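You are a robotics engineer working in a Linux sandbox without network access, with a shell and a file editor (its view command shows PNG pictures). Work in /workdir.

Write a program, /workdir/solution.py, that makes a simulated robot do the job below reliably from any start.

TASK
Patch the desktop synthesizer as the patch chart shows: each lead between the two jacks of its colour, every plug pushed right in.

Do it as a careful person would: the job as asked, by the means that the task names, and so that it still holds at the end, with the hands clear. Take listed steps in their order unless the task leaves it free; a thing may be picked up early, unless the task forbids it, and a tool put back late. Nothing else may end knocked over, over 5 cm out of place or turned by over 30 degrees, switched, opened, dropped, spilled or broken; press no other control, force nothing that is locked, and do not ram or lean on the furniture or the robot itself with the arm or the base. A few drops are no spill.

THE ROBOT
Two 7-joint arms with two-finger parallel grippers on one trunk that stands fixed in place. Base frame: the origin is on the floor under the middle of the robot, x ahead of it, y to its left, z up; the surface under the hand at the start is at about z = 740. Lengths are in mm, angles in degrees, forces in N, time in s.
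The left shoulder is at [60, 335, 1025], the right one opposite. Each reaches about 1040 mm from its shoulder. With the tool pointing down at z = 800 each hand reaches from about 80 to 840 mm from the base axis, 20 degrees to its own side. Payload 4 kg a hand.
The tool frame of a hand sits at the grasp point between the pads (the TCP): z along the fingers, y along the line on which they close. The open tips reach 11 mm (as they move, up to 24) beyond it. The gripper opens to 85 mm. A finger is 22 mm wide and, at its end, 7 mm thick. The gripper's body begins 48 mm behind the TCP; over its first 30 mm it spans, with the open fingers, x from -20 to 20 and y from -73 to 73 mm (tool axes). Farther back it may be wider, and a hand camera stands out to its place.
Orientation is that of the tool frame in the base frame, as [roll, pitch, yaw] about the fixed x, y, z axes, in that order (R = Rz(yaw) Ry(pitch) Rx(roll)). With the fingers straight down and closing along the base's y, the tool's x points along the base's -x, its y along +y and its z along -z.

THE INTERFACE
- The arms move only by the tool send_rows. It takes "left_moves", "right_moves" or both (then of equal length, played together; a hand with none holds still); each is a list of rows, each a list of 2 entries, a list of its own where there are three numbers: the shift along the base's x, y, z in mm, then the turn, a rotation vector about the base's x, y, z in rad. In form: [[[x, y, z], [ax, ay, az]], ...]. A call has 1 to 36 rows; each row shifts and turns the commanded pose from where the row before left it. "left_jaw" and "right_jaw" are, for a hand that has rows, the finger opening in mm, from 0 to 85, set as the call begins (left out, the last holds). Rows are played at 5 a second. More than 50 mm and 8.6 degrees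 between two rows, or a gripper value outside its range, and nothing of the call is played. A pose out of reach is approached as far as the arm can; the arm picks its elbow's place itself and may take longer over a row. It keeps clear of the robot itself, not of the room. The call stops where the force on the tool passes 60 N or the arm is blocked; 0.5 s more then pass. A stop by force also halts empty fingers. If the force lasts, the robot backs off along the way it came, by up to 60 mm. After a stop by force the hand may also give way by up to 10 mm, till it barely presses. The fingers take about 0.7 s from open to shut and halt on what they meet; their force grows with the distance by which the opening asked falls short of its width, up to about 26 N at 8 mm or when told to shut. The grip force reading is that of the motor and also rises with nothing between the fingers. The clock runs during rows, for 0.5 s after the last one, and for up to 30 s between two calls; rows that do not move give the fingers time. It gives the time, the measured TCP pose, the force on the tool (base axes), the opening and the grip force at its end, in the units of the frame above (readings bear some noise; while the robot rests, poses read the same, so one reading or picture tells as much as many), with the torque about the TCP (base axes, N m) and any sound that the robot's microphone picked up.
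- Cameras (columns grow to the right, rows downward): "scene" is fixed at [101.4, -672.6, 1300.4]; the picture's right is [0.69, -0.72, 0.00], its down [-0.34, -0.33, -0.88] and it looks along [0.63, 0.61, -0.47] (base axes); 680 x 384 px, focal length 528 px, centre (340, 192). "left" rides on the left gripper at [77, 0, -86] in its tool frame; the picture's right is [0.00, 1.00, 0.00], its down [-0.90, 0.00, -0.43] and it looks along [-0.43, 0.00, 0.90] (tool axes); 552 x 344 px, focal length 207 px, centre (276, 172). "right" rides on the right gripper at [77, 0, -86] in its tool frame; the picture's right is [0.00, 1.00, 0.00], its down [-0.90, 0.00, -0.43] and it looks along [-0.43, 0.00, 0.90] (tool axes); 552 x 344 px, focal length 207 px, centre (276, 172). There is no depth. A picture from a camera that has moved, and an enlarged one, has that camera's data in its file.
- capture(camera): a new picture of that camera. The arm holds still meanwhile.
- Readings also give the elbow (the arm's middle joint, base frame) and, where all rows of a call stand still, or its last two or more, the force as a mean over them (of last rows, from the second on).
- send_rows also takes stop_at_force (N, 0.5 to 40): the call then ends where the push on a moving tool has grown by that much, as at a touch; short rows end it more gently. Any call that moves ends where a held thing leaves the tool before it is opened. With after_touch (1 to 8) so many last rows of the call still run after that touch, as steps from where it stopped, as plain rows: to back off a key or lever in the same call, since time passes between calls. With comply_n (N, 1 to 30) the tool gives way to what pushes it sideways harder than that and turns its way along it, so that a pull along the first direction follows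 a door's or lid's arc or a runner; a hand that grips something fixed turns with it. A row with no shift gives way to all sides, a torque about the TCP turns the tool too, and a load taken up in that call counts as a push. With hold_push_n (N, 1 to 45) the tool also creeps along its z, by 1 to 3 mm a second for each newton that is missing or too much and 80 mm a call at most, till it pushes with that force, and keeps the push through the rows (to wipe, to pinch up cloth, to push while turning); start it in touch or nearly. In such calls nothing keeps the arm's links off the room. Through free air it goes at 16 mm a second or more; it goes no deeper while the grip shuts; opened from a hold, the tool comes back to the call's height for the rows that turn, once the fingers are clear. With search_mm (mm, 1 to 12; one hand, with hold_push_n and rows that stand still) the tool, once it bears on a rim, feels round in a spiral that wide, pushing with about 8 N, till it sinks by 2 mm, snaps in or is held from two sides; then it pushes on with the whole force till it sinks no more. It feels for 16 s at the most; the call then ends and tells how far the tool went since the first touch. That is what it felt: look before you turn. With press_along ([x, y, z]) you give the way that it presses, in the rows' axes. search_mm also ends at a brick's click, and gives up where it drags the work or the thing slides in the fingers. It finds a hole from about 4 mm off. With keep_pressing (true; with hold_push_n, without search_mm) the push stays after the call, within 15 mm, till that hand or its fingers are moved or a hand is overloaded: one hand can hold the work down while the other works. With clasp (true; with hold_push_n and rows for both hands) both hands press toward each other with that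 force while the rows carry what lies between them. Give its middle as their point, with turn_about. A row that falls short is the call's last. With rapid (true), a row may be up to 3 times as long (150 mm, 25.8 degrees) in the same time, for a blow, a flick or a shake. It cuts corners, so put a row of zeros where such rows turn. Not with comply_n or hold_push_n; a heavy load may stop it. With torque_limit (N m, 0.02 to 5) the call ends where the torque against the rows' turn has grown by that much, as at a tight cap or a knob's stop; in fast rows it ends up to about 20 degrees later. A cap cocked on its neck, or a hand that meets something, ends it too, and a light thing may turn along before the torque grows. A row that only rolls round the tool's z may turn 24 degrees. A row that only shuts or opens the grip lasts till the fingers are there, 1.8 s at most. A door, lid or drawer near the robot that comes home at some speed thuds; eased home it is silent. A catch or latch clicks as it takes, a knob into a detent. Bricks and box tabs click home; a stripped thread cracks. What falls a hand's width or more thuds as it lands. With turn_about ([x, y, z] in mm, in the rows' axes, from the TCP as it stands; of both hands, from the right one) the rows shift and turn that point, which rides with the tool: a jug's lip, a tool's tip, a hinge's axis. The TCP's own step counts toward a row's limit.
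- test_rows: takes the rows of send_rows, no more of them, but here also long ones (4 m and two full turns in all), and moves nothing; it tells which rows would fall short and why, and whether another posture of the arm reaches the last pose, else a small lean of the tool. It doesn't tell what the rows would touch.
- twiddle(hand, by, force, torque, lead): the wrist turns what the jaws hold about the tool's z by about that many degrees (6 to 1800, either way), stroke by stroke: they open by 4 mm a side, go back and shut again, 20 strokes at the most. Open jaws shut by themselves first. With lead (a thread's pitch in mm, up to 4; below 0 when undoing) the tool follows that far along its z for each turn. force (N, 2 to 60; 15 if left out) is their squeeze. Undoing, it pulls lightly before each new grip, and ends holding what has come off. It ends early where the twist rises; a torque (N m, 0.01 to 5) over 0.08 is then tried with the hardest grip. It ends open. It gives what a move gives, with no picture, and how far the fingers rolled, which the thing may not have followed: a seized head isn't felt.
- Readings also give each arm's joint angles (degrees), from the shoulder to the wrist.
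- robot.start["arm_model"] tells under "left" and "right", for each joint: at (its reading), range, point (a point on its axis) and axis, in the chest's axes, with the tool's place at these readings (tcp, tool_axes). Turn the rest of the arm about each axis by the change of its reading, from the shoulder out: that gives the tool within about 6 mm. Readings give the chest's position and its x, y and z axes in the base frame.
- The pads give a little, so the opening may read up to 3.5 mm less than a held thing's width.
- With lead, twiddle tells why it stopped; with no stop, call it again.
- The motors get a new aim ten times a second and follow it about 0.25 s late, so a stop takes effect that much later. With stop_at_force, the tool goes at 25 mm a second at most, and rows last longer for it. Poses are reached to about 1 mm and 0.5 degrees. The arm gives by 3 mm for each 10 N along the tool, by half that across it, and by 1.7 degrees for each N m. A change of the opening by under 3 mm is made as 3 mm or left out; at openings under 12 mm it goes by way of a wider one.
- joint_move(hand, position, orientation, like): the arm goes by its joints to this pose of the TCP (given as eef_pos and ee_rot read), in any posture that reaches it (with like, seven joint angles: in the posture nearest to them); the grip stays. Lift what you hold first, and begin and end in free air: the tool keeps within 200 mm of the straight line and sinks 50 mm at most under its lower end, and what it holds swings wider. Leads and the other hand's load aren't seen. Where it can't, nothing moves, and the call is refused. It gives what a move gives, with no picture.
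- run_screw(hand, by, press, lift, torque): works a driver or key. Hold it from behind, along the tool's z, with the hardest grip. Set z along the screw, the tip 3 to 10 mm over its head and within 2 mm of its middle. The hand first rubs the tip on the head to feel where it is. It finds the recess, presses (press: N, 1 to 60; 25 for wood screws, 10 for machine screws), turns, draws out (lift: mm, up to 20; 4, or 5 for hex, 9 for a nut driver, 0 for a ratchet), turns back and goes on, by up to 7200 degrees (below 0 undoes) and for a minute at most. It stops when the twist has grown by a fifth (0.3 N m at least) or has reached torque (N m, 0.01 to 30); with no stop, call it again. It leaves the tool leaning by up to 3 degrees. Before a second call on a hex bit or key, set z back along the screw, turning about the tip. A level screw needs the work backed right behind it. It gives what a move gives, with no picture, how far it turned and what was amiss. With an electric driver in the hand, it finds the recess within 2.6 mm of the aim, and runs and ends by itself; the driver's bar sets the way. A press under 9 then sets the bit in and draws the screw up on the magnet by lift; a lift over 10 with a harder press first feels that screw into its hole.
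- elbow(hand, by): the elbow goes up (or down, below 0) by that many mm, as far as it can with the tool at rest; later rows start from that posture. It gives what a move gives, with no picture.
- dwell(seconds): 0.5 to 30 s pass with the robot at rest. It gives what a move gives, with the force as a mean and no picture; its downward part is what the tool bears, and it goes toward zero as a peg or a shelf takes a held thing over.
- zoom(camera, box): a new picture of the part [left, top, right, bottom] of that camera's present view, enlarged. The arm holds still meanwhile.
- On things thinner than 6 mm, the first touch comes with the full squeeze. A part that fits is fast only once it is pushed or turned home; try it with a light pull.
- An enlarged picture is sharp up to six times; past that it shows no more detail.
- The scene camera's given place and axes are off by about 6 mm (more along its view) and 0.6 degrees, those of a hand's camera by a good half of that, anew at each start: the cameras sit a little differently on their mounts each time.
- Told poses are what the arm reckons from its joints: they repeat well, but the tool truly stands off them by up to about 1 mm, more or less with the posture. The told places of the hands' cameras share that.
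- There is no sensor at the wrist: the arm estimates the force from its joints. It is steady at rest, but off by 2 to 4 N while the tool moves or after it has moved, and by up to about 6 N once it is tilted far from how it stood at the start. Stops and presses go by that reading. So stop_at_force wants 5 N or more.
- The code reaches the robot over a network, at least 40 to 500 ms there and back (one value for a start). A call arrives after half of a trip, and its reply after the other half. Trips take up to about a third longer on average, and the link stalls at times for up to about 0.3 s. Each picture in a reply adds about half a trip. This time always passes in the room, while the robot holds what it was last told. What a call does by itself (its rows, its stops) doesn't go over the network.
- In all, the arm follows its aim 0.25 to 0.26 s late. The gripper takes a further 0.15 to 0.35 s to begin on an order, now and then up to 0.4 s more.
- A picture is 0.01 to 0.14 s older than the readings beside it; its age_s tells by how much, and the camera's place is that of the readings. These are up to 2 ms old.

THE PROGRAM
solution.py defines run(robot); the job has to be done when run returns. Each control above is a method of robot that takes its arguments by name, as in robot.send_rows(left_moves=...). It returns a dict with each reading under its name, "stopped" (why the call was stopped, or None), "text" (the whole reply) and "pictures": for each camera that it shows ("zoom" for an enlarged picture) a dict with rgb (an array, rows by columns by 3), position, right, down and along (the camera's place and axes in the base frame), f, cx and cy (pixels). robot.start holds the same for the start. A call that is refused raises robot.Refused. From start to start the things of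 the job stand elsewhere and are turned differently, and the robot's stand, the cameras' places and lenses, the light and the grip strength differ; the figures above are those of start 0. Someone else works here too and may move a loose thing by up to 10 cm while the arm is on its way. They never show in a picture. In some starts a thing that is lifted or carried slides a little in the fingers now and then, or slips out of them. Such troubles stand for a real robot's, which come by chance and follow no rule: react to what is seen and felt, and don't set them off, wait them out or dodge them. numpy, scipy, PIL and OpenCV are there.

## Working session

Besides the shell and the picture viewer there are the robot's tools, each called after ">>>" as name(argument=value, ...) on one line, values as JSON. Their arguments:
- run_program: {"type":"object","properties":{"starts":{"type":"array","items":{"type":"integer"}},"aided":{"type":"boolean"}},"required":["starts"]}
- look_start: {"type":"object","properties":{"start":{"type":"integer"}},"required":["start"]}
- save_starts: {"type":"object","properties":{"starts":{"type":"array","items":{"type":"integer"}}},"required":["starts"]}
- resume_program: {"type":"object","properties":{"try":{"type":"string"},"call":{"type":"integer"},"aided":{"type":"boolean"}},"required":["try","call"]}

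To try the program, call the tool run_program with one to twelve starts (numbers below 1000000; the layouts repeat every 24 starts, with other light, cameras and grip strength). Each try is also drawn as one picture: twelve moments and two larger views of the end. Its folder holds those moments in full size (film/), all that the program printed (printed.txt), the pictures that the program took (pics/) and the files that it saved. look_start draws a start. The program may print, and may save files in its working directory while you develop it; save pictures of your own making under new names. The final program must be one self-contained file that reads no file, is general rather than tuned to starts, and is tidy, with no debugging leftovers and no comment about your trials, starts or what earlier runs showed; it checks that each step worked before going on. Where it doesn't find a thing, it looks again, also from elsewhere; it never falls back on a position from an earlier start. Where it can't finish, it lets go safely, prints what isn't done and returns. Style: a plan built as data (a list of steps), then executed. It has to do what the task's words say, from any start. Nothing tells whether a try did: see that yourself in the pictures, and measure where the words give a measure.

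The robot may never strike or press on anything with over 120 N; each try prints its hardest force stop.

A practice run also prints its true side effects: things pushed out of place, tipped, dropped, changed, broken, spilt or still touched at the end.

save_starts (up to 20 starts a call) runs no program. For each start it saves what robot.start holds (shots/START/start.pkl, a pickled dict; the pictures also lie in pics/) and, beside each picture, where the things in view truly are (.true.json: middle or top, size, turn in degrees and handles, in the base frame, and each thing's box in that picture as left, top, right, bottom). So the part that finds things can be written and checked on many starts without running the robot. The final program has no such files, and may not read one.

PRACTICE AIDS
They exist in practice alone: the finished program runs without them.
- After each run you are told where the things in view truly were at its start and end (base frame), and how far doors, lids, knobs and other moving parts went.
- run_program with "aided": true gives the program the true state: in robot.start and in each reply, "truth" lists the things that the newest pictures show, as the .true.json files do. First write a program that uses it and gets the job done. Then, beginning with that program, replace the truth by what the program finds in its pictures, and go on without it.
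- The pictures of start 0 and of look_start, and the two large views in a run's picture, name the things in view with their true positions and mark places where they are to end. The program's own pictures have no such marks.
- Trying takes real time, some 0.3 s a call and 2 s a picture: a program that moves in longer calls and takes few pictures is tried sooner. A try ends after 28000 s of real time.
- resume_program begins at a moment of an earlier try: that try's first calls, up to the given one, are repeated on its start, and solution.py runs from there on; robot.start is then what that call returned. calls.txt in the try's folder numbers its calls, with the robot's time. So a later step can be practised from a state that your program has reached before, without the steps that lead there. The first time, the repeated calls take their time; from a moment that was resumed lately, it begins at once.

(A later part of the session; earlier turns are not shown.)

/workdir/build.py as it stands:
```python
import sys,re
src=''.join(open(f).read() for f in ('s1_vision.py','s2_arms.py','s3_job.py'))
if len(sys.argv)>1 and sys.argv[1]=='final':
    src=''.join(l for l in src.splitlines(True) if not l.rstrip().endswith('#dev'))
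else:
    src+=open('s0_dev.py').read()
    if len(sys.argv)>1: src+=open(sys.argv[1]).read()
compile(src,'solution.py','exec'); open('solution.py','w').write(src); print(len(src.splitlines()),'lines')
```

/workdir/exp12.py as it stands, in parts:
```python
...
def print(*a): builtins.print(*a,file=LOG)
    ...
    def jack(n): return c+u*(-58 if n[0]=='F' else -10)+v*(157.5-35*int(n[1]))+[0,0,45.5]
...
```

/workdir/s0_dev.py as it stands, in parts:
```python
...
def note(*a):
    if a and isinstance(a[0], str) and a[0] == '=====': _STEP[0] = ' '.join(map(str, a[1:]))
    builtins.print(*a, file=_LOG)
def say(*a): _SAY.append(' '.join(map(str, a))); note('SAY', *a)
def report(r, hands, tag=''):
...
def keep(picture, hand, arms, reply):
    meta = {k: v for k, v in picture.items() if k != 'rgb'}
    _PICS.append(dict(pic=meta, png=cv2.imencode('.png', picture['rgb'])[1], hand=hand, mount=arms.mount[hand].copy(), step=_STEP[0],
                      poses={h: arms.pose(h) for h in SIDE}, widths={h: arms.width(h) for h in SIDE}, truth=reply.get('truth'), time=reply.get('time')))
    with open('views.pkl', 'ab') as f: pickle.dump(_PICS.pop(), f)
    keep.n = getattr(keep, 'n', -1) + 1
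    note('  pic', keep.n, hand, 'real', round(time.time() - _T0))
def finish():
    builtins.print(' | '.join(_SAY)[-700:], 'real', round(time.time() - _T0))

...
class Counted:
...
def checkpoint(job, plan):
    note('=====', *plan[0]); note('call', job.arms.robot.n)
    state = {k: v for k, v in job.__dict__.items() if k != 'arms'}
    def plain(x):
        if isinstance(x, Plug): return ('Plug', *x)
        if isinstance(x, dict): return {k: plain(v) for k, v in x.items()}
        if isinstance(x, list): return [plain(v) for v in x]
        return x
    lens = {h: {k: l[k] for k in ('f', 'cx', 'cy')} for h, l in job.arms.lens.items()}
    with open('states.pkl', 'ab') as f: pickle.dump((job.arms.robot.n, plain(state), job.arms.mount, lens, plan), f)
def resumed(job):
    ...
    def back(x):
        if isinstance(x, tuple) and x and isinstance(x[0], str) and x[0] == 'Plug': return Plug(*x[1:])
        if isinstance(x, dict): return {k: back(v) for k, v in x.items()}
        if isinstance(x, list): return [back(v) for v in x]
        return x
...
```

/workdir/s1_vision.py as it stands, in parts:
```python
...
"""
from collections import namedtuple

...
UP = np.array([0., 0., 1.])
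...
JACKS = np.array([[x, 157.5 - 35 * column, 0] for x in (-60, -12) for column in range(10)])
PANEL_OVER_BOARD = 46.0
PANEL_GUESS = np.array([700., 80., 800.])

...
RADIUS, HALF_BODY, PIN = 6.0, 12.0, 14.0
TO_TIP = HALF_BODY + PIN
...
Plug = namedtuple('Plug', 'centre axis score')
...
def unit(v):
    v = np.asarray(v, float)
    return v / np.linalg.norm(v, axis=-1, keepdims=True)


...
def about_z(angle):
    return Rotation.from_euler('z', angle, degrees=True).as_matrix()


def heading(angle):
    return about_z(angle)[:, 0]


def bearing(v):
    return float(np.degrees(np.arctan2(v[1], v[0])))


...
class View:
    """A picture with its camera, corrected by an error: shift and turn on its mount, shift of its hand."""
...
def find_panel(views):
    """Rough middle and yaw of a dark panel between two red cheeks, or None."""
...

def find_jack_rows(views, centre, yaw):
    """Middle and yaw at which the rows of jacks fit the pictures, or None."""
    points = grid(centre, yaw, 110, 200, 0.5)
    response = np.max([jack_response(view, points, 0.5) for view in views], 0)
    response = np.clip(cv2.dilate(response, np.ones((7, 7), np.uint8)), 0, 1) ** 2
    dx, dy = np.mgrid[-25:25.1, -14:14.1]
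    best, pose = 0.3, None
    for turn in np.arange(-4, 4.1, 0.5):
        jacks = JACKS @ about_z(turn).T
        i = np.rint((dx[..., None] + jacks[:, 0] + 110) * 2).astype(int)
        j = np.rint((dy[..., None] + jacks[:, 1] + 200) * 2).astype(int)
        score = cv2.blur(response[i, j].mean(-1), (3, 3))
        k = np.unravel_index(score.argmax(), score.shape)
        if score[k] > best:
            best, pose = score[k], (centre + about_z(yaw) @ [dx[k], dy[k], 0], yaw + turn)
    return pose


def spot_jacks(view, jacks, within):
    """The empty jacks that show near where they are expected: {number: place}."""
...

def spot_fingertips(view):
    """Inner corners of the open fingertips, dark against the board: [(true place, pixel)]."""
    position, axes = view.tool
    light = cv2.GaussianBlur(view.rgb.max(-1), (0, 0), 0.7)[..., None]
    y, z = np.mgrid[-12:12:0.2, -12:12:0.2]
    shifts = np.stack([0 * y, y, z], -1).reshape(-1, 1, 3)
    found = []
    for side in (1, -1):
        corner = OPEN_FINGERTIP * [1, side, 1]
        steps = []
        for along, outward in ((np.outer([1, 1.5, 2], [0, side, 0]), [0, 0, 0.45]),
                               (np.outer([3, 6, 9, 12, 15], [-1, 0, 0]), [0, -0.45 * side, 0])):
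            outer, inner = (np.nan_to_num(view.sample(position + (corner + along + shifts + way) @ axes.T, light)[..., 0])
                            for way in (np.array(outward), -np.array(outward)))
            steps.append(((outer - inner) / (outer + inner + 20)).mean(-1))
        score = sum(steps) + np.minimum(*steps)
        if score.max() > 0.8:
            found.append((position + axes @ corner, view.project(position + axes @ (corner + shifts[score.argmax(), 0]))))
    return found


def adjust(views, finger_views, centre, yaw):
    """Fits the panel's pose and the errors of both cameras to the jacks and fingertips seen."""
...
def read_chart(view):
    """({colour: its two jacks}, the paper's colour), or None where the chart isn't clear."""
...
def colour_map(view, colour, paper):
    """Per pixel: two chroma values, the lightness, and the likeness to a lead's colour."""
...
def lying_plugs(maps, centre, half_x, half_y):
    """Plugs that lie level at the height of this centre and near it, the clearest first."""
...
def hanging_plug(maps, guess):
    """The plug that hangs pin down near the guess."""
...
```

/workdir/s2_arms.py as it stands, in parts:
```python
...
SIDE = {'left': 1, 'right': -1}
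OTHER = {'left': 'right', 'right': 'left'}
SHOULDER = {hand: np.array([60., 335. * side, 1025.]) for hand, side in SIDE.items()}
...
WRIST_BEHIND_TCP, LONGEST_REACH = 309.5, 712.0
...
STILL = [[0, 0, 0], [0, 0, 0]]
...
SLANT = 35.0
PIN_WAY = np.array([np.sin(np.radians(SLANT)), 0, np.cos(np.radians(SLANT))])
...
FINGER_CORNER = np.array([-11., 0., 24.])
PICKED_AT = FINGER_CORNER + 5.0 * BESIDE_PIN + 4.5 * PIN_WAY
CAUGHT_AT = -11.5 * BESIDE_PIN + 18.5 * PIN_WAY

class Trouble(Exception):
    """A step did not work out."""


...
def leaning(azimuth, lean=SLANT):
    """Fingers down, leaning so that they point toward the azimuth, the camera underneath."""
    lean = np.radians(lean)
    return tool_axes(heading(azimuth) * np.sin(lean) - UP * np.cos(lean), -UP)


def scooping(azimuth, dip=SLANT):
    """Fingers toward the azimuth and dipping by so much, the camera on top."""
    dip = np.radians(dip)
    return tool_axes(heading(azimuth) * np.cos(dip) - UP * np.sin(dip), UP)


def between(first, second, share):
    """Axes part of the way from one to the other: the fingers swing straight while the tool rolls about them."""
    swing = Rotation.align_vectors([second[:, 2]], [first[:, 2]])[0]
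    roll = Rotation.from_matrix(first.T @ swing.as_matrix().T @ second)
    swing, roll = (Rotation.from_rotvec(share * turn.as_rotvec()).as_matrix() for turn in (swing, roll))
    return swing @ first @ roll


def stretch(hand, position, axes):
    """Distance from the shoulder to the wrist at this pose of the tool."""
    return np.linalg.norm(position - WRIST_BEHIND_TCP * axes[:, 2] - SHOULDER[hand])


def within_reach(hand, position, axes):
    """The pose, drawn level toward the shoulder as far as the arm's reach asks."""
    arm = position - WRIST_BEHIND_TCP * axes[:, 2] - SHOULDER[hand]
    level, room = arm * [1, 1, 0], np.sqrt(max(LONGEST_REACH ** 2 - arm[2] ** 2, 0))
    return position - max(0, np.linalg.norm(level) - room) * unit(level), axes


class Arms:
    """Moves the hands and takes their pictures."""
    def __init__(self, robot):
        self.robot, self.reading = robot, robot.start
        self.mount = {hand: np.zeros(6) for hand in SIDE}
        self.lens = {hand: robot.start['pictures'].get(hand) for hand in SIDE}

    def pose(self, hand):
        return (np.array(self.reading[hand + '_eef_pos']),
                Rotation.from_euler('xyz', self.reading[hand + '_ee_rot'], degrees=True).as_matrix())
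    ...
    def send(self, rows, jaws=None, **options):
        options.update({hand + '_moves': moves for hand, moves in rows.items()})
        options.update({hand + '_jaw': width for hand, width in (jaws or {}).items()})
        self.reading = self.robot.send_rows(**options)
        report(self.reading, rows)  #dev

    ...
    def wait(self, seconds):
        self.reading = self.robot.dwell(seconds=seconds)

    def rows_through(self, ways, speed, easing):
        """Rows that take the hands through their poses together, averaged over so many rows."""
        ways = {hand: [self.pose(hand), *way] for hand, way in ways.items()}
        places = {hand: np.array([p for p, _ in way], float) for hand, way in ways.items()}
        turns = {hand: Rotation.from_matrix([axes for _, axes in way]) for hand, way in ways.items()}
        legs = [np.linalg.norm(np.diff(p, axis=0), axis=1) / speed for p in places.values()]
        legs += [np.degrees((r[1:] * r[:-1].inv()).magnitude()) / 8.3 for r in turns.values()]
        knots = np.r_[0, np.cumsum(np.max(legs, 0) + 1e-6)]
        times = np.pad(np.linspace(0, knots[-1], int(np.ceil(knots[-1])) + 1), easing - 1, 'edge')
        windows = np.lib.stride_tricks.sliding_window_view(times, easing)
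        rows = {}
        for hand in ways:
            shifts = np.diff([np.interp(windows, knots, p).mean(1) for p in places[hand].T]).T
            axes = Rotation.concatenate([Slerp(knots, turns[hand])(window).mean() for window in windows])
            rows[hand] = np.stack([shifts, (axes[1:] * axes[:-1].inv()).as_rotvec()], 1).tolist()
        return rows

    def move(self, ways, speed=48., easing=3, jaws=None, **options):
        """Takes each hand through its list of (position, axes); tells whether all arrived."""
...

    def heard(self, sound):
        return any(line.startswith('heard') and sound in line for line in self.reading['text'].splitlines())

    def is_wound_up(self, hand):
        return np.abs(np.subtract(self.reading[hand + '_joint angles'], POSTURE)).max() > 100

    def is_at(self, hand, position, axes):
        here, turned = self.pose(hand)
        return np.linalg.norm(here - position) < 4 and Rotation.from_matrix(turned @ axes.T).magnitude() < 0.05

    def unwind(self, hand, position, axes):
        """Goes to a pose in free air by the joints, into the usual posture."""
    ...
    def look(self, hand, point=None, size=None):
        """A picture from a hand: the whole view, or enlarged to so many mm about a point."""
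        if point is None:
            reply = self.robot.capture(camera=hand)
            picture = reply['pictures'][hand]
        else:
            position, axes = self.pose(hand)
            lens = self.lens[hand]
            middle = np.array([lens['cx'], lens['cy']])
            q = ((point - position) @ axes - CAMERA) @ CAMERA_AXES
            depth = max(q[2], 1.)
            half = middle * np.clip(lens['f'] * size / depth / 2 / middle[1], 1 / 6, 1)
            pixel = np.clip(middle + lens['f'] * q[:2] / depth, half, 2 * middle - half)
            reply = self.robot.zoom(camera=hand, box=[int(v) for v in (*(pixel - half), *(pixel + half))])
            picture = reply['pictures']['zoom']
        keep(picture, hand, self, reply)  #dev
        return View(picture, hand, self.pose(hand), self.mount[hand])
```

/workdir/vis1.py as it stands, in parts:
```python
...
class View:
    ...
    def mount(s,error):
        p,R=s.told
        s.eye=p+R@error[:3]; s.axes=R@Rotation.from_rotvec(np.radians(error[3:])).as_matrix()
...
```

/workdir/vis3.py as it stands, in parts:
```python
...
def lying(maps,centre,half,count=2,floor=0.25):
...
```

```bash
cd /workdir; cp s3_job.py old_s3.py; python3 - <<'E'
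s=open('s2_arms.py').read()
s=s.replace('''        self.mount = {hand: np.zeros(6) for hand in SIDE}
        self.lens = {hand: robot.start['pictures'].get(hand) for hand in SIDE}

    def pose(self, hand):
        return (np.array(self.reading[hand + '_eef_pos']),''','''        self.error = {hand: np.zeros(9) for hand in SIDE}
        self.lens = robot.start['pictures']

    def pose(self, hand):
        return (self.reading[hand + '_eef_pos'] + self.error[hand][6:],''')
s=s.replace("return View(picture, hand, self.pose(hand), self.mount[hand])","return View(picture, hand, self.pose(hand), self.error[hand])")
s=s.replace('''    def heard(self, sound):''','''    def can_reach(self, hand, way):
        rows = self.rows_through({hand: way}, 150, 1, 25)[hand][:36]
        return 'fall short' not in self.robot.test_rows(**{hand + '_moves': rows})['text']

    def heard(self, sound):''')
s=s.replace("def rows_through(self, ways, speed, easing):","def rows_through(self, ways, speed, easing, turning=8.3):").replace("magnitude()) / 8.3 for","magnitude()) / turning for")
s=s.replace('''

class Trouble(Exception):''','''
# A plug in the tool's axes, and whether it can be plugged in from that grip.
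Grip = namedtuple('Grip', 'centre axis handy')


class Trouble(Exception):''')
open('s2_arms.py','w').write(s)

s=open('s0_dev.py').read()
s=s.replace("mount=arms.mount[hand].copy()","mount=arms.error[hand].copy()").replace("job.arms.mount","job.arms.error")
s=s.replace("for h, l in job.arms.lens.items()}","for h, l in job.arms.lens.items()}")
s=s.replace("""        if isinstance(x, Plug): return ('Plug', *x)
""","""        if isinstance(x, (Plug, Grip)): return (type(x).__name__, *x)
        if isinstance(x, Counter): return x
""").replace("""x[0] == 'Plug': return Plug(*x[1:])
""","""x[0] in ('Plug', 'Grip'): return globals()[x[0]](*x[1:])
        if isinstance(x, Counter): return x
""")
open('s0_dev.py','w').write(s)
s=open('s1_vision.py').read()
s=s.replace("from collections import namedtuple","from collections import Counter, namedtuple")
s=s.replace("PANEL_OVER_BOARD = 46.0\n","PANEL_OVER_BOARD, PANEL_OVER_TABLE = 46.0, 60.0\n")
s=s.replace('''def find_jack_rows(views, centre, yaw):
    """Middle and yaw at which the rows of jacks fit the pictures, or None."""''','''def find_jack_rows(views, centre, yaw, empty):
    """Middle and yaw at which the empty jacks fit the pictures, or None."""''').replace("jacks = JACKS @ about_z(turn).T\n        i =","jacks = JACKS[empty] @ about_z(turn).T\n        i =")
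open('s1_vision.py','w').write(s)
E
cat > s3_job.py <<'E'
# ---------------------------------------------------------------- the job

SETBACKS_PER_LEAD = 6
SEATED_BELOW = HALF_BODY + 2.5


class Job:
    """What is known of the scene, and the steps of the plan."""

    def __init__(self, robot):
        self.arms = Arms(robot)
        self.centre, self.yaw = None, 0.
        self.patch, self.paper = {}, {}
        self.lying = {}             # colour: its plugs, where they were last seen
        self.lead = None            # the colour being worked on
        self.held = {}              # hand: its Grip
        self.plugged = {}           # jack: whether its plug is right in
        self.setbacks = Counter()

    @property
    def jacks(self):
        return self.centre + JACKS @ about_z(self.yaw).T

    @property
    def empty(self):
        return [jack for jack in range(len(JACKS)) if jack not in self.plugged]

    def near_synth(self, x, y, z):
        return self.centre + about_z(self.yaw) @ [x, y, z]

    def drop_to(self, point):
        """How far the panel, board or table under a point is below the panel."""
        x, y, _ = abs((point - self.centre) @ about_z(self.yaw))
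        return 0. if x < 95 and y < 190 else PANEL_OVER_BOARD if x < 162 and y < 442 else PANEL_OVER_TABLE

    def maps(self, views, colour):
        return [(view, colour_map(view, colour, self.paper[view.hand])) for view in views]

    def go(self, ways, *pace, **options):
        if not self.arms.move(ways, *pace, **options):
            raise Trouble('a hand did not get where it was sent')

    def both(self, pose_of, **options):
        self.arms.move({hand: [pose_of(side)] for hand, side in SIDE.items()}, **options)

    def rest(self, hand):
        return np.array([540., 0.6 * self.centre[1] + 270 * SIDE[hand], self.centre[2] + 220]), leaning(0, 25)

    def turning_place(self, hand, y, height):
        """Where a hand rolls over between its two ways of working, camera on top and camera underneath."""
        return np.array([560, y, self.centre[2] + height]), scooping(-55 * SIDE[hand], 50)

    def park(self, hand):
        arms = self.arms
        position, axes = arms.pose(hand)
        raised = within_reach(hand, np.r_[position[:2], max(position[2], self.centre[2] + 170)], axes)
        rolled = [self.turning_place(hand, position[1], 220)] if axes[2, 0] > 0 else []
        if not arms.move({hand: [raised, *rolled, self.rest(hand)]}) or arms.is_wound_up(hand):
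            arms.unwind(hand, *self.rest(hand))

    # ---- looking the scene over

    def find_synth(self):
        arms = self.arms
        for hand, side in SIDE.items():
            if arms.is_wound_up(hand):
                arms.unwind(hand, [500, 60 + 270 * side, 1080], leaning(0, 15))
        for x, spread, z in ((560, 200, 1020), (600, 130, 1100), (520, 280, 1100)):
            self.both(lambda side: ([x, 60 + spread * side, z], leaning(0, 15)), jaws={'left': 85, 'right': 85})
            pose = find_panel([arms.look(hand) for hand in SIDE])
            if pose:
                self.centre, self.yaw = pose
                return
        raise Trouble('the synthesizer was not found')

    def read_the_chart(self):
        readings = []
        for x, y, z, size in ((-70, 130, 300, 400), (-50, 100, 280, 480), (-90, 170, 330, 560)):
            self.both(lambda side: (self.near_synth(x, y * side, z), leaning(-10 * side, 45)))
            for hand in SIDE:
                found = read_chart(self.arms.look(hand, self.near_synth(265, 0, 80), size))
                if found:
                    readings.append(found[0])
                    self.paper[hand] = found[1]
            note('chart', readings, self.paper)  #dev
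            if readings and len(self.paper) == 2 and readings.count(readings[-1]) >= 2:
                self.patch = readings[-1]
                return
        raise Trouble('the chart could not be read')

    def over_leads(self, side):
        return self.near_synth(-20, 345 * side, 130), scooping(-72 * side, 55)

    def measure_jacks(self):
        arms = self.arms

        def pictures(pose_of, size):
            self.both(pose_of)
            return [arms.look(hand, self.near_synth(-35, 70 * side, 0), size) for hand, side in SIDE.items()]

        for shift in (0, -20, 20):
            views = pictures(lambda side: (self.near_synth(shift - 60, 110 * side, 100), leaning(0, 12)), 170)
            pose = find_jack_rows(views, self.centre, self.yaw, self.empty)
            if not pose:
                continue
            views += pictures(lambda side: (self.near_synth(shift - 90, 100 * side, 95), leaning(-25 * side)), 150)
            views += pictures(lambda side: (self.near_synth(shift - 40, 190 * side, 130), scooping(-75 * side, 60)), 200)
            self.both(self.over_leads)
            fingers = [arms.look(hand, arms.pose(hand)[0] + 8 * arms.pose(hand)[1][:, 0], 80) for hand in SIDE]
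            fit = adjust(views, fingers, *pose)
            if fit:
                self.centre, self.yaw, arms.error = fit
                return
        raise Trouble('the jacks were not found')

    def look_for(self, colours, pose_of, y, drops):
        """Notes the plugs that lie about y to either side of the synthesizer, so far below its panel."""
        self.both(pose_of)
        found = {colour: [] for colour in colours}
        for hand, side in SIDE.items():
            view = self.arms.look(hand, self.near_synth(0, y * side, -drops[0]), 240)
            for colour in colours:
                maps = self.maps([view], colour)
                for drop in drops:
                    plugs = lying_plugs(maps, self.near_synth(0, y * side, RADIUS - drop), 210, 130)
                    found[colour] += [plug for plug in plugs if self.drop_to(plug.centre) == drop]
        note('lying', {c: [(p.centre.round(), round(p.score, 2)) for p in found[c]] for c in found})  #dev
        self.lying.update({colour: sorted(plugs, key=lambda p: -p.score)[:2] for colour, plugs in found.items() if plugs})
        self.arms.move({hand: [self.rest(hand)] for hand in SIDE})

    def find_leads(self):
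        self.look_for(self.patch, self.over_leads, 280, [PANEL_OVER_BOARD])

    def search(self, colour):
        """Looks for a lead beside the synthesizer, on and before it, and farther out."""
        drops = [PANEL_OVER_BOARD, PANEL_OVER_TABLE, 0.]
        for pose_of, y in ((self.over_leads, 280),
                           (lambda side: (self.near_synth(-50, 110 * side, 230), leaning(0, 12)), 90),
                           (lambda side: (self.near_synth(-120, 400 * side, 200), leaning(25 * side, 25)), 500)):
            self.look_for([colour], pose_of, y, drops)
            if colour in self.lying:
                return
        raise Trouble(f'the {colour} lead was not found')

    def follow_synth(self):
        """Checks that the jacks are still where they were, and finds them anew if not."""
        views = [self.arms.look(hand, self.near_synth(-35, 0, 0), 260) for hand in SIDE]
        pose = find_jack_rows(views, self.centre, self.yaw, self.empty)
        if not pose:
            rough = find_panel([self.arms.look(hand) for hand in SIDE])
            pose = rough and find_jack_rows(views, np.r_[rough[0][:2], self.centre[2]], rough[1], self.empty)
        pose = pose and settle(views, *pose, self.empty)
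        note('follow', pose and (pose[0] - self.centre, pose[1] - self.yaw))  #dev
        if pose and np.abs(pose[0] + JACKS @ about_z(pose[1]).T - self.jacks).max() > 2:
            say('SYNTH', (pose[0] - self.centre)[:2].round(), round(pose[1] - self.yaw, 1))  #dev
            self.centre, self.yaw = pose

    # ---- taking a lead in both hands

    def holds_plug(self, hand):
        return 9 < self.arms.width(hand) < 14

    def check_grips(self):
        if not all(map(self.holds_plug, self.held)):
            raise Trouble(f'a {self.lead} plug is not in the fingers')

    def grasp(self, hand, plug, backward, dip):
        """Grasp of a lying plug along or against its pin, turned as far as the reach asks: (turn, pose, grip)."""
        radial = bearing(plug.centre - SHOULDER[hand])
        off = (bearing(plug.axis) + 180 * backward - radial + 180) % 360 - 180
        for turn in range(0, 60, 3):
            azimuth = radial + off - np.sign(off) * turn
            axes, ahead = scooping(azimuth, dip), heading(azimuth)
            position = plug.centre - RADIUS * UP - 4.5 * ahead - axes @ FINGER_CORNER
            if abs(off) - turn < 112 and stretch(hand, position, axes) < LONGEST_REACH:
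                break
        behind = [plug.centre - step * ahead for step in (40, 80, 120)]
        if dip == SLANT and any(self.drop_to(point) < self.drop_to(plug.centre) - 20 for point in behind):
            turn += 90
        grip = Grip((plug.centre - UP - position) @ axes, (-ahead if backward else ahead) @ axes, dip == SLANT)
        return turn, (position, axes), grip

    def approach(self, hand, position, axes):
        hover = position - 55 * axes[:, 2] + 15 * UP
        return [self.turning_place(hand, position[1], 200), within_reach(hand, hover + 90 * UP, axes), (hover, axes)]

    def choose_grasp(self, plugs):
        """Prefers the front plug, a grip to plug in from, and fingers that need not turn the plug."""
        choices = []
        for rank, plug in enumerate(sorted(plugs, key=lambda p: p.centre[0])):
            for hand, side in SIDE.items():
                across = side * (plug.centre[1] - self.centre[1]) < 0
                for style in ((False, SLANT), (False, 65), (True, 65)):
                    turn, pose, grip = self.grasp(hand, plug, *style)
                    choices.append((turn + 15 * (not grip.handy) + 40 * rank + 25 * across, hand, plug, style, pose))
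        for _, hand, plug, style, pose in sorted(choices, key=lambda choice: choice[0])[:6]:
            if self.arms.can_reach(hand, self.approach(hand, *pose) + [pose]):
                return hand, plug, style
        raise Trouble(f'the {self.lead} lead is out of reach')

    def pick(self, colour):
        """Takes a plug and whisks it up over its twin, before that can roll into another lead."""
        arms = self.arms
        if colour not in self.lying:
            self.search(colour)
        plugs = self.lying.pop(colour)
        hand, plug, style = self.choose_grasp(plugs)
        to_twin = sum(other.centre - plug.centre for other in plugs) * [1, 1, 0]
        self.go({hand: self.approach(hand, *self.grasp(hand, plug, *style)[1])}, jaws={hand: 30})
        seen = lying_plugs(self.maps([arms.look(hand, plug.centre, 90)], colour), plug.centre, 25, 25)
        seen = [p for p in seen if np.linalg.norm(p.centre - plug.centre) < 20 and p.axis @ plug.axis > 0.9]
        note('pick', colour, hand, style, plug, seen)  #dev
        if not seen:
            raise Trouble(f'the {colour} plug is no longer where it was seen')
        turn, (position, axes), self.held[hand] = self.grasp(hand, seen[0], *style)
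        self.go({hand: [(position + 18 * UP, axes), (position - 0.3 * UP, axes)]}, 12, 2)
        level, aside = scooping(bearing(axes[:, 2])), to_twin + 70 * plug.axis
        lift = [within_reach(hand, position + height * UP + share * aside, between(axes, level, share))
                for height, share in ((100, 0.15), (200, 0.45), (320, 1), (420, 1))]
        arms.send({hand: [STILL] + arms.rows_through({hand: lift}, 145, 1, 25)[hand]}, {hand: 0}, rapid=True)
        self.check_grips()
        self.go({hand: [self.turning_place(hand, position[1], 410), self.hang_pose(hand)]}, easing=5)

    def hang_point(self, hand):
        return np.array([self.centre[0] - 130, np.clip(self.centre[1] + 100 * SIDE[hand], -250, 250), self.centre[2] + 130])

    def hang_pose(self, hand):
        """Pose at which the free plug dangles at the hang point, given how the cable leaves the hand."""
        azimuth, grip = -44 * SIDE[hand], self.held[hand]
        axes = leaning(azimuth)
        cable = -axes @ grip.axis
        bend = (np.degrees(np.arctan2(cable @ heading(azimuth), -cable[2])) + 90) % 360 - 90
        out, down = (np.interp(bend, (-90, 0, 90, 180), arc) for arc in ((-95, 0, 95, 66), (335, 389, 335, 267)))
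        return self.hang_point(hand) - out * heading(azimuth) + down * UP - axes @ grip.centre, axes

    def catch_pose(self, hand, point, back=0., up=0.):
        azimuth = -62 * SIDE[hand]
        return point - leaning(azimuth) @ CAUGHT_AT - back * heading(azimuth) + up * UP, leaning(azimuth)

    def watch_hanging(self, colour, guess):
        """The plug that dangles near the guess, once it has stopped swinging."""
        last = None
        for count in range(12):
            self.arms.wait(0.5 if last else 2.5 + count)
            self.check_grips()
            plug = hanging_plug(self.maps([self.arms.look(hand, guess, 150) for hand in SIDE], colour), guess)
            note('hanging', colour, plug, 'off', plug.centre - guess)  #dev
            if plug.score > 0.35 and last and np.linalg.norm(plug.centre - last.centre) < 2:
                if count > 4: say('swing', count)  #dev
                return plug
            last = plug if plug.score > 0.35 else None
        raise Trouble(f'the hanging {colour} plug was not seen at rest')

    def catch(self, colour):
        arms = self.arms
        holder, = self.held
        hand, guess = OTHER[holder], self.hang_point(holder)
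        if not arms.is_at(holder, *self.hang_pose(holder)):
            self.go({holder: [self.hang_pose(holder)]}, easing=5)
        self.go({hand: [self.catch_pose(hand, guess, 95, 100)]}, jaws={hand: 46})
        plug = self.watch_hanging(colour, guess)
        self.go({hand: [self.catch_pose(hand, plug.centre, 45, 10), self.catch_pose(hand, plug.centre)]}, 25)
        arms.grip(hand, 0)
        position, axes = arms.pose(hand)
        self.held[hand] = Grip((plug.centre - position) @ axes * [1, 0, 1], unit(plug.axis @ axes * [1, 0, 1]), True)
        self.check_grips()

    def ready_pose(self, side):
        return self.near_synth(-70, 80 * side, 225), leaning(-25 * side, 25)

    def make_ready(self, colour):
        """Brings both plugs over the synthesizer; one that lies awkwardly is let go and caught anew."""
        self.both(self.ready_pose, easing=5)
        self.check_grips()
        for hand in [hand for hand, grip in self.held.items() if not grip.handy]:
            point = self.hang_point(OTHER[hand])
            self.go({hand: [self.catch_pose(hand, point, 0, 60)], OTHER[hand]: [self.hang_pose(OTHER[hand])]}, 30)
            self.arms.grip(hand, 46)
            del self.held[hand]
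            self.catch(colour)
            self.both(self.ready_pose, easing=5)
        self.follow_synth()

    # ---- plugging in

    def over(self, hand, jack, offset, grip=None):
        """Pose that holds the plug upright with its tip at an offset from a jack."""
        grip = grip or self.held[hand]
        tip = grip.centre + TO_TIP * grip.axis
        for turn in range(20, 51, 5):
            axes = leaning(-turn * SIDE[hand], np.degrees(np.arctan2(grip.axis[0], grip.axis[2])))
            if stretch(hand, self.jacks[jack] - axes @ tip, axes) < 690:
                break
        return self.jacks[jack] + offset - axes @ tip, axes

    def depth(self, hand, jack):
        return (self.over(hand, jack, 0)[0] - self.arms.pose(hand)[0])[2]

    def bring(self, colour, jack):
        """Brings a plug over its jack so that the slack falls backward; tells which hand has it."""
        if len(self.held) == 1:
            hand, = self.held
            behind = max(b for b in range(0, 61, 15)
                         if not b or stretch(hand, *self.over(hand, jack, [b, 0, 70])) < LONGEST_REACH)
            offsets = [behind, 30 * SIDE[hand], 130], [behind, 0, 70], [0, 0, 50], [0, 0, 10]
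            self.go({hand: [self.over(hand, jack, offset) for offset in offsets]}, 28, 2)
            return hand
        twin, = set(self.patch[colour]) - {jack}
        hand = 'left' if (jack % 10, jack) < (twin % 10, twin) else 'right'
        other, apart = OTHER[hand], self.jacks[twin] - self.jacks[jack]
        aside = np.array([0, SIDE[other] * max(0, 170 - abs(apart[1])), 0])
        waiting = aside + UP * np.sqrt(max(215 ** 2 - np.sum((apart + aside) ** 2), 60 ** 2))
        self.go({hand: [self.over(hand, jack, offset) for offset in ([-20, 0, 200], 130 * UP, 10 * UP)],
                 other: [self.over(other, twin, offset) for offset in (aside + [-30, 0, 200], aside + 180 * UP, waiting)]}, 36)
        return hand

    def find_hole(self, hand, jack):
        """Lowers the pin into the jack, feeling round where it meets the rim; tells whether it is in."""
        arms = self.arms
        for width, sweep in ((6, []), (9, [[-12, 0, 10], [-12, 0, 2], [6, 0, 2], [0, 0, 3]])):
            if sweep:
                arms.move({hand: [self.over(hand, jack, offset) for offset in [10 * UP] + sweep]}, 5, 1)
            arms.move({hand: [self.over(hand, jack, -16 * UP)]}, 2, 1, stop_at_force=8)
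            touched = self.depth(hand, jack)
            say('', self.lead[:2] + hand[0], round(touched), end='')  #dev
            if touched > 5:
                return True
            arms.send({hand: [STILL] * 6}, hold_push_n=9, search_mm=width, press_along=[0, 0, -1])
            say('s', round(self.depth(hand, jack)), end='')  #dev
            self.check_grips()
            if self.depth(hand, jack) > min(touched + 3, 5) > -1:
                return True
        return False

    def push_home(self, hand, jack):
        """Pushes till the plug snaps in. The arm bends outward under load, so the push leans toward the shoulder."""
        inward = unit((SHOULDER[hand] - self.jacks[jack]) * [1, 1, 0])
        for lean, force in ((0.28, 16), (0.5, 18), (0.1, 20)):
            row = [(2 * (lean * inward - UP)).tolist(), [0, 0, 0]]
            self.arms.send({hand: [row] * 13}, stop_at_force=force)
            snapped = self.arms.heard('snap')
            say('p' + 'xS'[snapped] + '!' * (not self.arms.reading['stopped']), round(self.depth(hand, jack)), end='')  #dev
            if not self.arms.reading['stopped']:
                self.arms.send({hand: [[(-8 * np.array(row[0])).tolist(), [0, 0, 0]]]})
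            if snapped:
                return True
        return False

    def lift_clear(self, hand, position):
        """Raises a hand out of the cables, easing off any that it catches."""
        arms = self.arms
        axes = arms.pose(hand)[1]
        ahead = unit(axes[:, 2] * [1, 1, 0])
        for ease in (15 * ahead - 8 * UP, -20 * ahead - 8 * UP, 20 * axes[:, 1] - 8 * UP, -20 * axes[:, 1] - 8 * UP):
            if arms.move({hand: [(position, axes)]}, 25, 1, stop_at_force=6):
                return
            say('CAUGHT', round(arms.pose(hand)[0][2] - self.centre[2]), end='')  #dev
            arms.move({hand: [(arms.pose(hand)[0] + ease, axes)]}, 12, 1)
        arms.move({hand: [(position, axes)]}, 10, 1)

    def let_go(self, hand):
        self.arms.grip(hand, 20)
        self.held.pop(hand, None)
        position, axes = self.arms.pose(hand)
        self.lift_clear(hand, position + 120 * UP - 70 * axes[:, 2] * [1, 1, 0])
        self.park(hand)

    def plug_in(self, colour, jack):
        if len(self.held) == 1 and self.setbacks[colour]:
            self.follow_synth()
        hand = self.bring(colour, jack)
        self.check_grips()
        self.arms.look(hand, self.jacks[jack] + 15 * UP, 90)  #dev
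        if not self.find_hole(hand, jack):
            self.lift_clear(hand, self.over(hand, jack, 130 * UP)[0])
            self.held[hand] = self.held[hand]._replace(handy=self.setbacks[colour] % 2 == 0)
            raise Trouble(f'the {colour} plug did not find its jack')
        self.plugged[jack] = self.push_home(hand, jack)
        self.let_go(hand)

    # ---- putting things right

    def take_standing(self, jack):
        """Grips the plug that stands in a jack; tells with which hand."""
        hand = 'left' if self.jacks[jack][1] > 0.5 * self.centre[1] else 'right'
        grip = Grip(PICKED_AT, PIN_WAY, True)
        position, axes = self.over(hand, jack, (3 - PIN) * UP, grip)
        back = axes[:, 2] * [1, 1, 0]
        self.go({hand: [(position + 150 * UP - 110 * back, axes), (position + 50 * UP - 55 * back, axes)]}, jaws={hand: 24})
        self.arms.move({hand: [(position, axes)]}, 5, 1, stop_at_force=10)
        self.held[hand] = grip
        self.arms.grip(hand, 0)
        self.check_grips()
        return hand

    def press(self, colour, jack):
        hand = self.take_standing(jack)
        say('', 'press', jack, end='')  #dev
        self.plugged[jack] = self.push_home(hand, jack)
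        self.let_go(hand)

    def unplug(self, colour, jack):
        """Draws a lead whose other end is loose out of its jack and up, to catch that end."""
        hand = self.take_standing(jack)
        self.go({hand: [self.over(hand, jack, 15 * UP)]}, 4, 1)
        del self.plugged[jack]
        self.check_grips()
        self.lift_clear(hand, within_reach(hand, *self.over(hand, jack, [-60, 0, 400]))[0])

    def inspect(self):
        for x, y, z, azimuth, lean in ((-120, 110, 130, -10, 35), (-50, 130, 150, -40, 25), (-20, 90, 190, 0, 10)):  #dev
            self.both(lambda side: (self.near_synth(x, y * side, z), leaning(azimuth * side, lean)))  #dev
            for hand, side in SIDE.items():  #dev
                self.arms.look(hand, self.near_synth(-35, 70 * side, 15), 170)  #dev
        self.arms.move({hand: [self.rest(hand)] for hand in SIDE})

    def put_down(self):
        """Lays the lead in the hands down beside the synthesizer, or lets go of it if its other end is in."""
        if len(self.held) == 2:
            self.both(lambda side: (self.near_synth(-125, 75 * side, 15), leaning(-30 * side)))
        for hand in list(self.held):
            if len(self.held) == 1 and not any(jack in self.plugged for jack in self.patch[self.lead]):
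                self.arms.move({hand: [(self.near_synth(-40, 300 * SIDE[hand], z), leaning(0)) for z in (380, 30)]}, 25)
            self.let_go(hand)

    def recover(self):
        """After a setback: frees the hands that hold nothing of use, and gives a lead up after too many."""
        self.setbacks[self.lead] += 1
        for hand in SIDE:
            if hand in self.held and not self.holds_plug(hand):
                self.arms.grip(hand, 30)
                del self.held[hand]
                position, axes = self.arms.pose(hand)
                self.lift_clear(hand, position - 60 * axes[:, 2])
            if hand not in self.held:
                self.park(hand)
        stuck = (len(self.held) == 1 and not next(iter(self.held.values())).handy
                 and any(jack in self.plugged for jack in self.patch[self.lead]))
        if stuck or self.setbacks[self.lead] >= SETBACKS_PER_LEAD:
            self.put_down()

    # ---- the plan

    def unfinished(self):
        return [colour for colour, jacks in self.patch.items() if not all(map(self.plugged.get, jacks))]

    def plan(self):
        """The steps that remain, as (action, arguments): the lead in hand, then the others from the back to the front."""
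        def turn(colour):
            in_hand = bool(self.held) and colour == self.lead
            return not in_hand, -min((plug.centre[0] for plug in self.lying.get(colour, [])), default=0)

        steps = []
        for colour in sorted(self.unfinished(), key=turn):
            if self.setbacks[colour] >= SETBACKS_PER_LEAD:
                continue
            jacks = self.patch[colour]
            empty = [jack for jack in jacks if jack not in self.plugged]
            in_hand = len(self.held) if colour == self.lead else 0
            if empty and not in_hand:
                steps.append(('pick', colour) if empty == jacks else ('unplug', colour, *set(jacks) - set(empty)))
                empty, in_hand = jacks, 1
            if empty == jacks:
                steps += [('catch', colour)] * (in_hand == 1) + [('make_ready', colour)]
            steps += [('plug_in', colour, jack) for jack in empty]
            steps += [('press', colour, jack) for jack in jacks if jack not in empty and not self.plugged[jack]]
        return steps + [('inspect',)] if steps else []


SURVEY = [('find_synth',), ('read_the_chart',), ('measure_jacks',), ('find_leads',)]


def execute(job, plan):
    """Carries the steps out in their order; tells whether all of them worked."""
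    try:
        for action, *arguments in plan:
            checkpoint(job, [(action, *arguments)])  #dev
            job.lead = arguments[0] if arguments else None
            getattr(job, action)(*arguments)
    except Trouble as trouble:
        print('Setback:', trouble)
        note('SETBACK', trouble)  #dev
        return False
    return True


def run(robot):
    robot = Counted(robot)  #dev
    job = Job(robot)
    if resumed(job):  #dev
        SURVEY.clear()  #dev
    if not execute(job, SURVEY):
        print('Not done: no lead is patched.')
        return
    while plan := job.plan():
        if execute(job, plan):
            job.setbacks.update(job.unfinished())
        else:
            job.recover()
    left = job.unfinished()
    print('Not done: ' + ', '.join(left) if left else 'All leads are patched.')
    finish()  #dev


E
python3 - <<'E'
s=open('/workdir/s1_vision.py').read()
s=s.replace('''def spot_fingertips(view):''','''def settle(views, centre, yaw, empty):
    """Middle and yaw refined on the empty jacks that show, or None where too few do."""
    expected = centre + JACKS @ about_z(yaw).T
    seen = [(number, place) for view in views for number, place in spot_jacks(view, expected, 4).items() if number in empty]
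    note('settle', [n for n, _ in seen])  #dev
    if len({number for number, _ in seen}) < 3:
        return None
    numbers, places = map(list, zip(*seen))
    x = least_squares(lambda x: (x[:2] + (JACKS[numbers] @ about_z(x[2]).T - places)[:, :2]).ravel(),
                      [*centre[:2], yaw], loss='soft_l1').x
    return np.r_[x[:2], centre[2]], x[2]


def spot_fingertips(view):''')
open('/workdir/s1_vision.py','w').write(s)
s=open('/workdir/s0_dev.py').read()
s=s.replace("def say(*a): _SAY.append(' '.join(map(str, a))); note('SAY', *a)","def say(*a, end=''): _SAY.append(' '.join(map(str, a))); note('SAY', *a)")
s=s.replace("builtins.print(' | '.join(_SAY)[-700:], 'real', round(time.time() - _T0))","note('SUMMARY', ' '.join(_SAY), 'real', round(time.time() - _T0))")
open('/workdir/s0_dev.py','w').write(s)
E
sed -i "s/, end='')/)/" s3_job.py; python3 build.py; python3 -m pyflakes solution.py 2>&1 | head
```

```text
1116 lines
python3.13: No module named pyflakes
```

```bash
cd /workdir && ls && wc -l s0_dev.py s1_vision.py s2_arms.py s3_job.py && cat s0_dev.py && cat build.py
```

```text
build.py
d11.py
dump11.py
dv.py
e1.py
e2.py
e3.py
e4.py
e5.py
exp12.py
lg.sh
lib0.py
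mont.py
old_s3.py
pics
runs
s0_dev.py
s1_vision.py
s2_arms.py
s3_job.py
shots
solution.py
start0
t1.py
t10.py
t11.py
t12.py
t13.py
t14.py
t15.py
t16.py
t17.py
t18.sh
t19.py
t20.py
t21.py
t3.py
t4.py
t5.py
t6.py
t7.py
t8.py
t9.py
util.py
v
vis1.py
vis2.py
vis3.py
   59 s0_dev.py
  391 s1_vision.py
  162 s2_arms.py
  504 s3_job.py
 1116 total


import pickle, time, builtins
np.set_printoptions(precision=2, suppress=True, linewidth=250)
_LOG = open('log.txt', 'w', buffering=1); _T0 = time.time(); _PICS = []; _SAY = []; _STEP = ['']
def note(*a):
    if a and isinstance(a[0], str) and a[0] == '=====': _STEP[0] = ' '.join(map(str, a[1:]))
    builtins.print(*a, file=_LOG)
def say(*a, end=''): _SAY.append(' '.join(map(str, a))); note('SAY', *a)
def report(r, hands, tag=''):
    extra = [l for l in r['text'].split('\n') if l and not l.startswith(('left_', 'right_', 'time', 'chest', 'left joints', 'right joints'))]
    for h in hands:
        note(' ', tag, 't', r['time'], h[0], r[h + '_eef_pos'], r[h + '_ee_rot'], 'F', r[h + '_force'], 'w', r[h + '_width'], 'q', [round(q) for q in r[h + '_joint angles']])
    if r['stopped'] or extra: note('   !!', r['stopped'], extra)
def keep(picture, hand, arms, reply):
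    meta = {k: v for k, v in picture.items() if k != 'rgb'}
    _PICS.append(dict(pic=meta, png=cv2.imencode('.png', picture['rgb'])[1], hand=hand, mount=arms.error[hand].copy(), step=_STEP[0],
                      poses={h: arms.pose(h) for h in SIDE}, widths={h: arms.width(h) for h in SIDE}, truth=reply.get('truth'), time=reply.get('time')))
    with open('views.pkl', 'ab') as f: pickle.dump(_PICS.pop(), f)
    keep.n = getattr(keep, 'n', -1) + 1
    note('  pic', keep.n, hand, 'real', round(time.time() - _T0))
def finish():
    note('SUMMARY', ' '.join(_SAY), 'real', round(time.time() - _T0))

RESUME = None
class Counted:
    def __init__(self, robot): self._r = robot; self.n = 0; self.start = robot.start; self.Refused = robot.Refused
    def __getattr__(self, name):
        f = getattr(self._r, name)
        def call(**k):
            self.n += 1
            return f(**k)
        return call
def checkpoint(job, plan):
    note('=====', *plan[0]); note('call', job.arms.robot.n)
    state = {k: v for k, v in job.__dict__.items() if k != 'arms'}
    def plain(x):
        if isinstance(x, (Plug, Grip)): return (type(x).__name__, *x)
        if isinstance(x, Counter): return x
        if isinstance(x, dict): return {k: plain(v) for k, v in x.items()}
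        if isinstance(x, list): return [plain(v) for v in x]
        return x
    lens = {h: {k: l[k] for k in ('f', 'cx', 'cy')} for h, l in job.arms.lens.items()}
    with open('states.pkl', 'ab') as f: pickle.dump((job.arms.robot.n, plain(state), job.arms.error, lens, plan), f)
def resumed(job):
    if not RESUME: return None
    def back(x):
        if isinstance(x, tuple) and x and isinstance(x[0], str) and x[0] in ('Plug', 'Grip'): return globals()[x[0]](*x[1:])
        if isinstance(x, Counter): return x
        if isinstance(x, dict): return {k: back(v) for k, v in x.items()}
        if isinstance(x, list): return [back(v) for v in x]
        return x
    with open(f'/workdir/runs/{RESUME[0]}/states.pkl', 'rb') as f:
        while True:
            n, state, mount, lens, plan = pickle.load(f)
            if n == RESUME[1]: break
    job.__dict__.update(back(state)); job.arms.error = mount; job.arms.lens = lens; job.arms.robot.n = n
    job.arms.wait(0.5)
    return plan
import sys,re
src=''.join(open(f).read() for f in ('s1_vision.py','s2_arms.py','s3_job.py'))
if len(sys.argv)>1 and sys.argv[1]=='final':
    src=''.join(l for l in src.splitlines(True) if not l.rstrip().endswith('#dev'))
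else:
    src+=open('s0_dev.py').read()
    if len(sys.argv)>1: src+=open(sys.argv[1]).read()
compile(src,'solution.py','exec'); open('solution.py','w').write(src); print(len(src.splitlines()),'lines')
```

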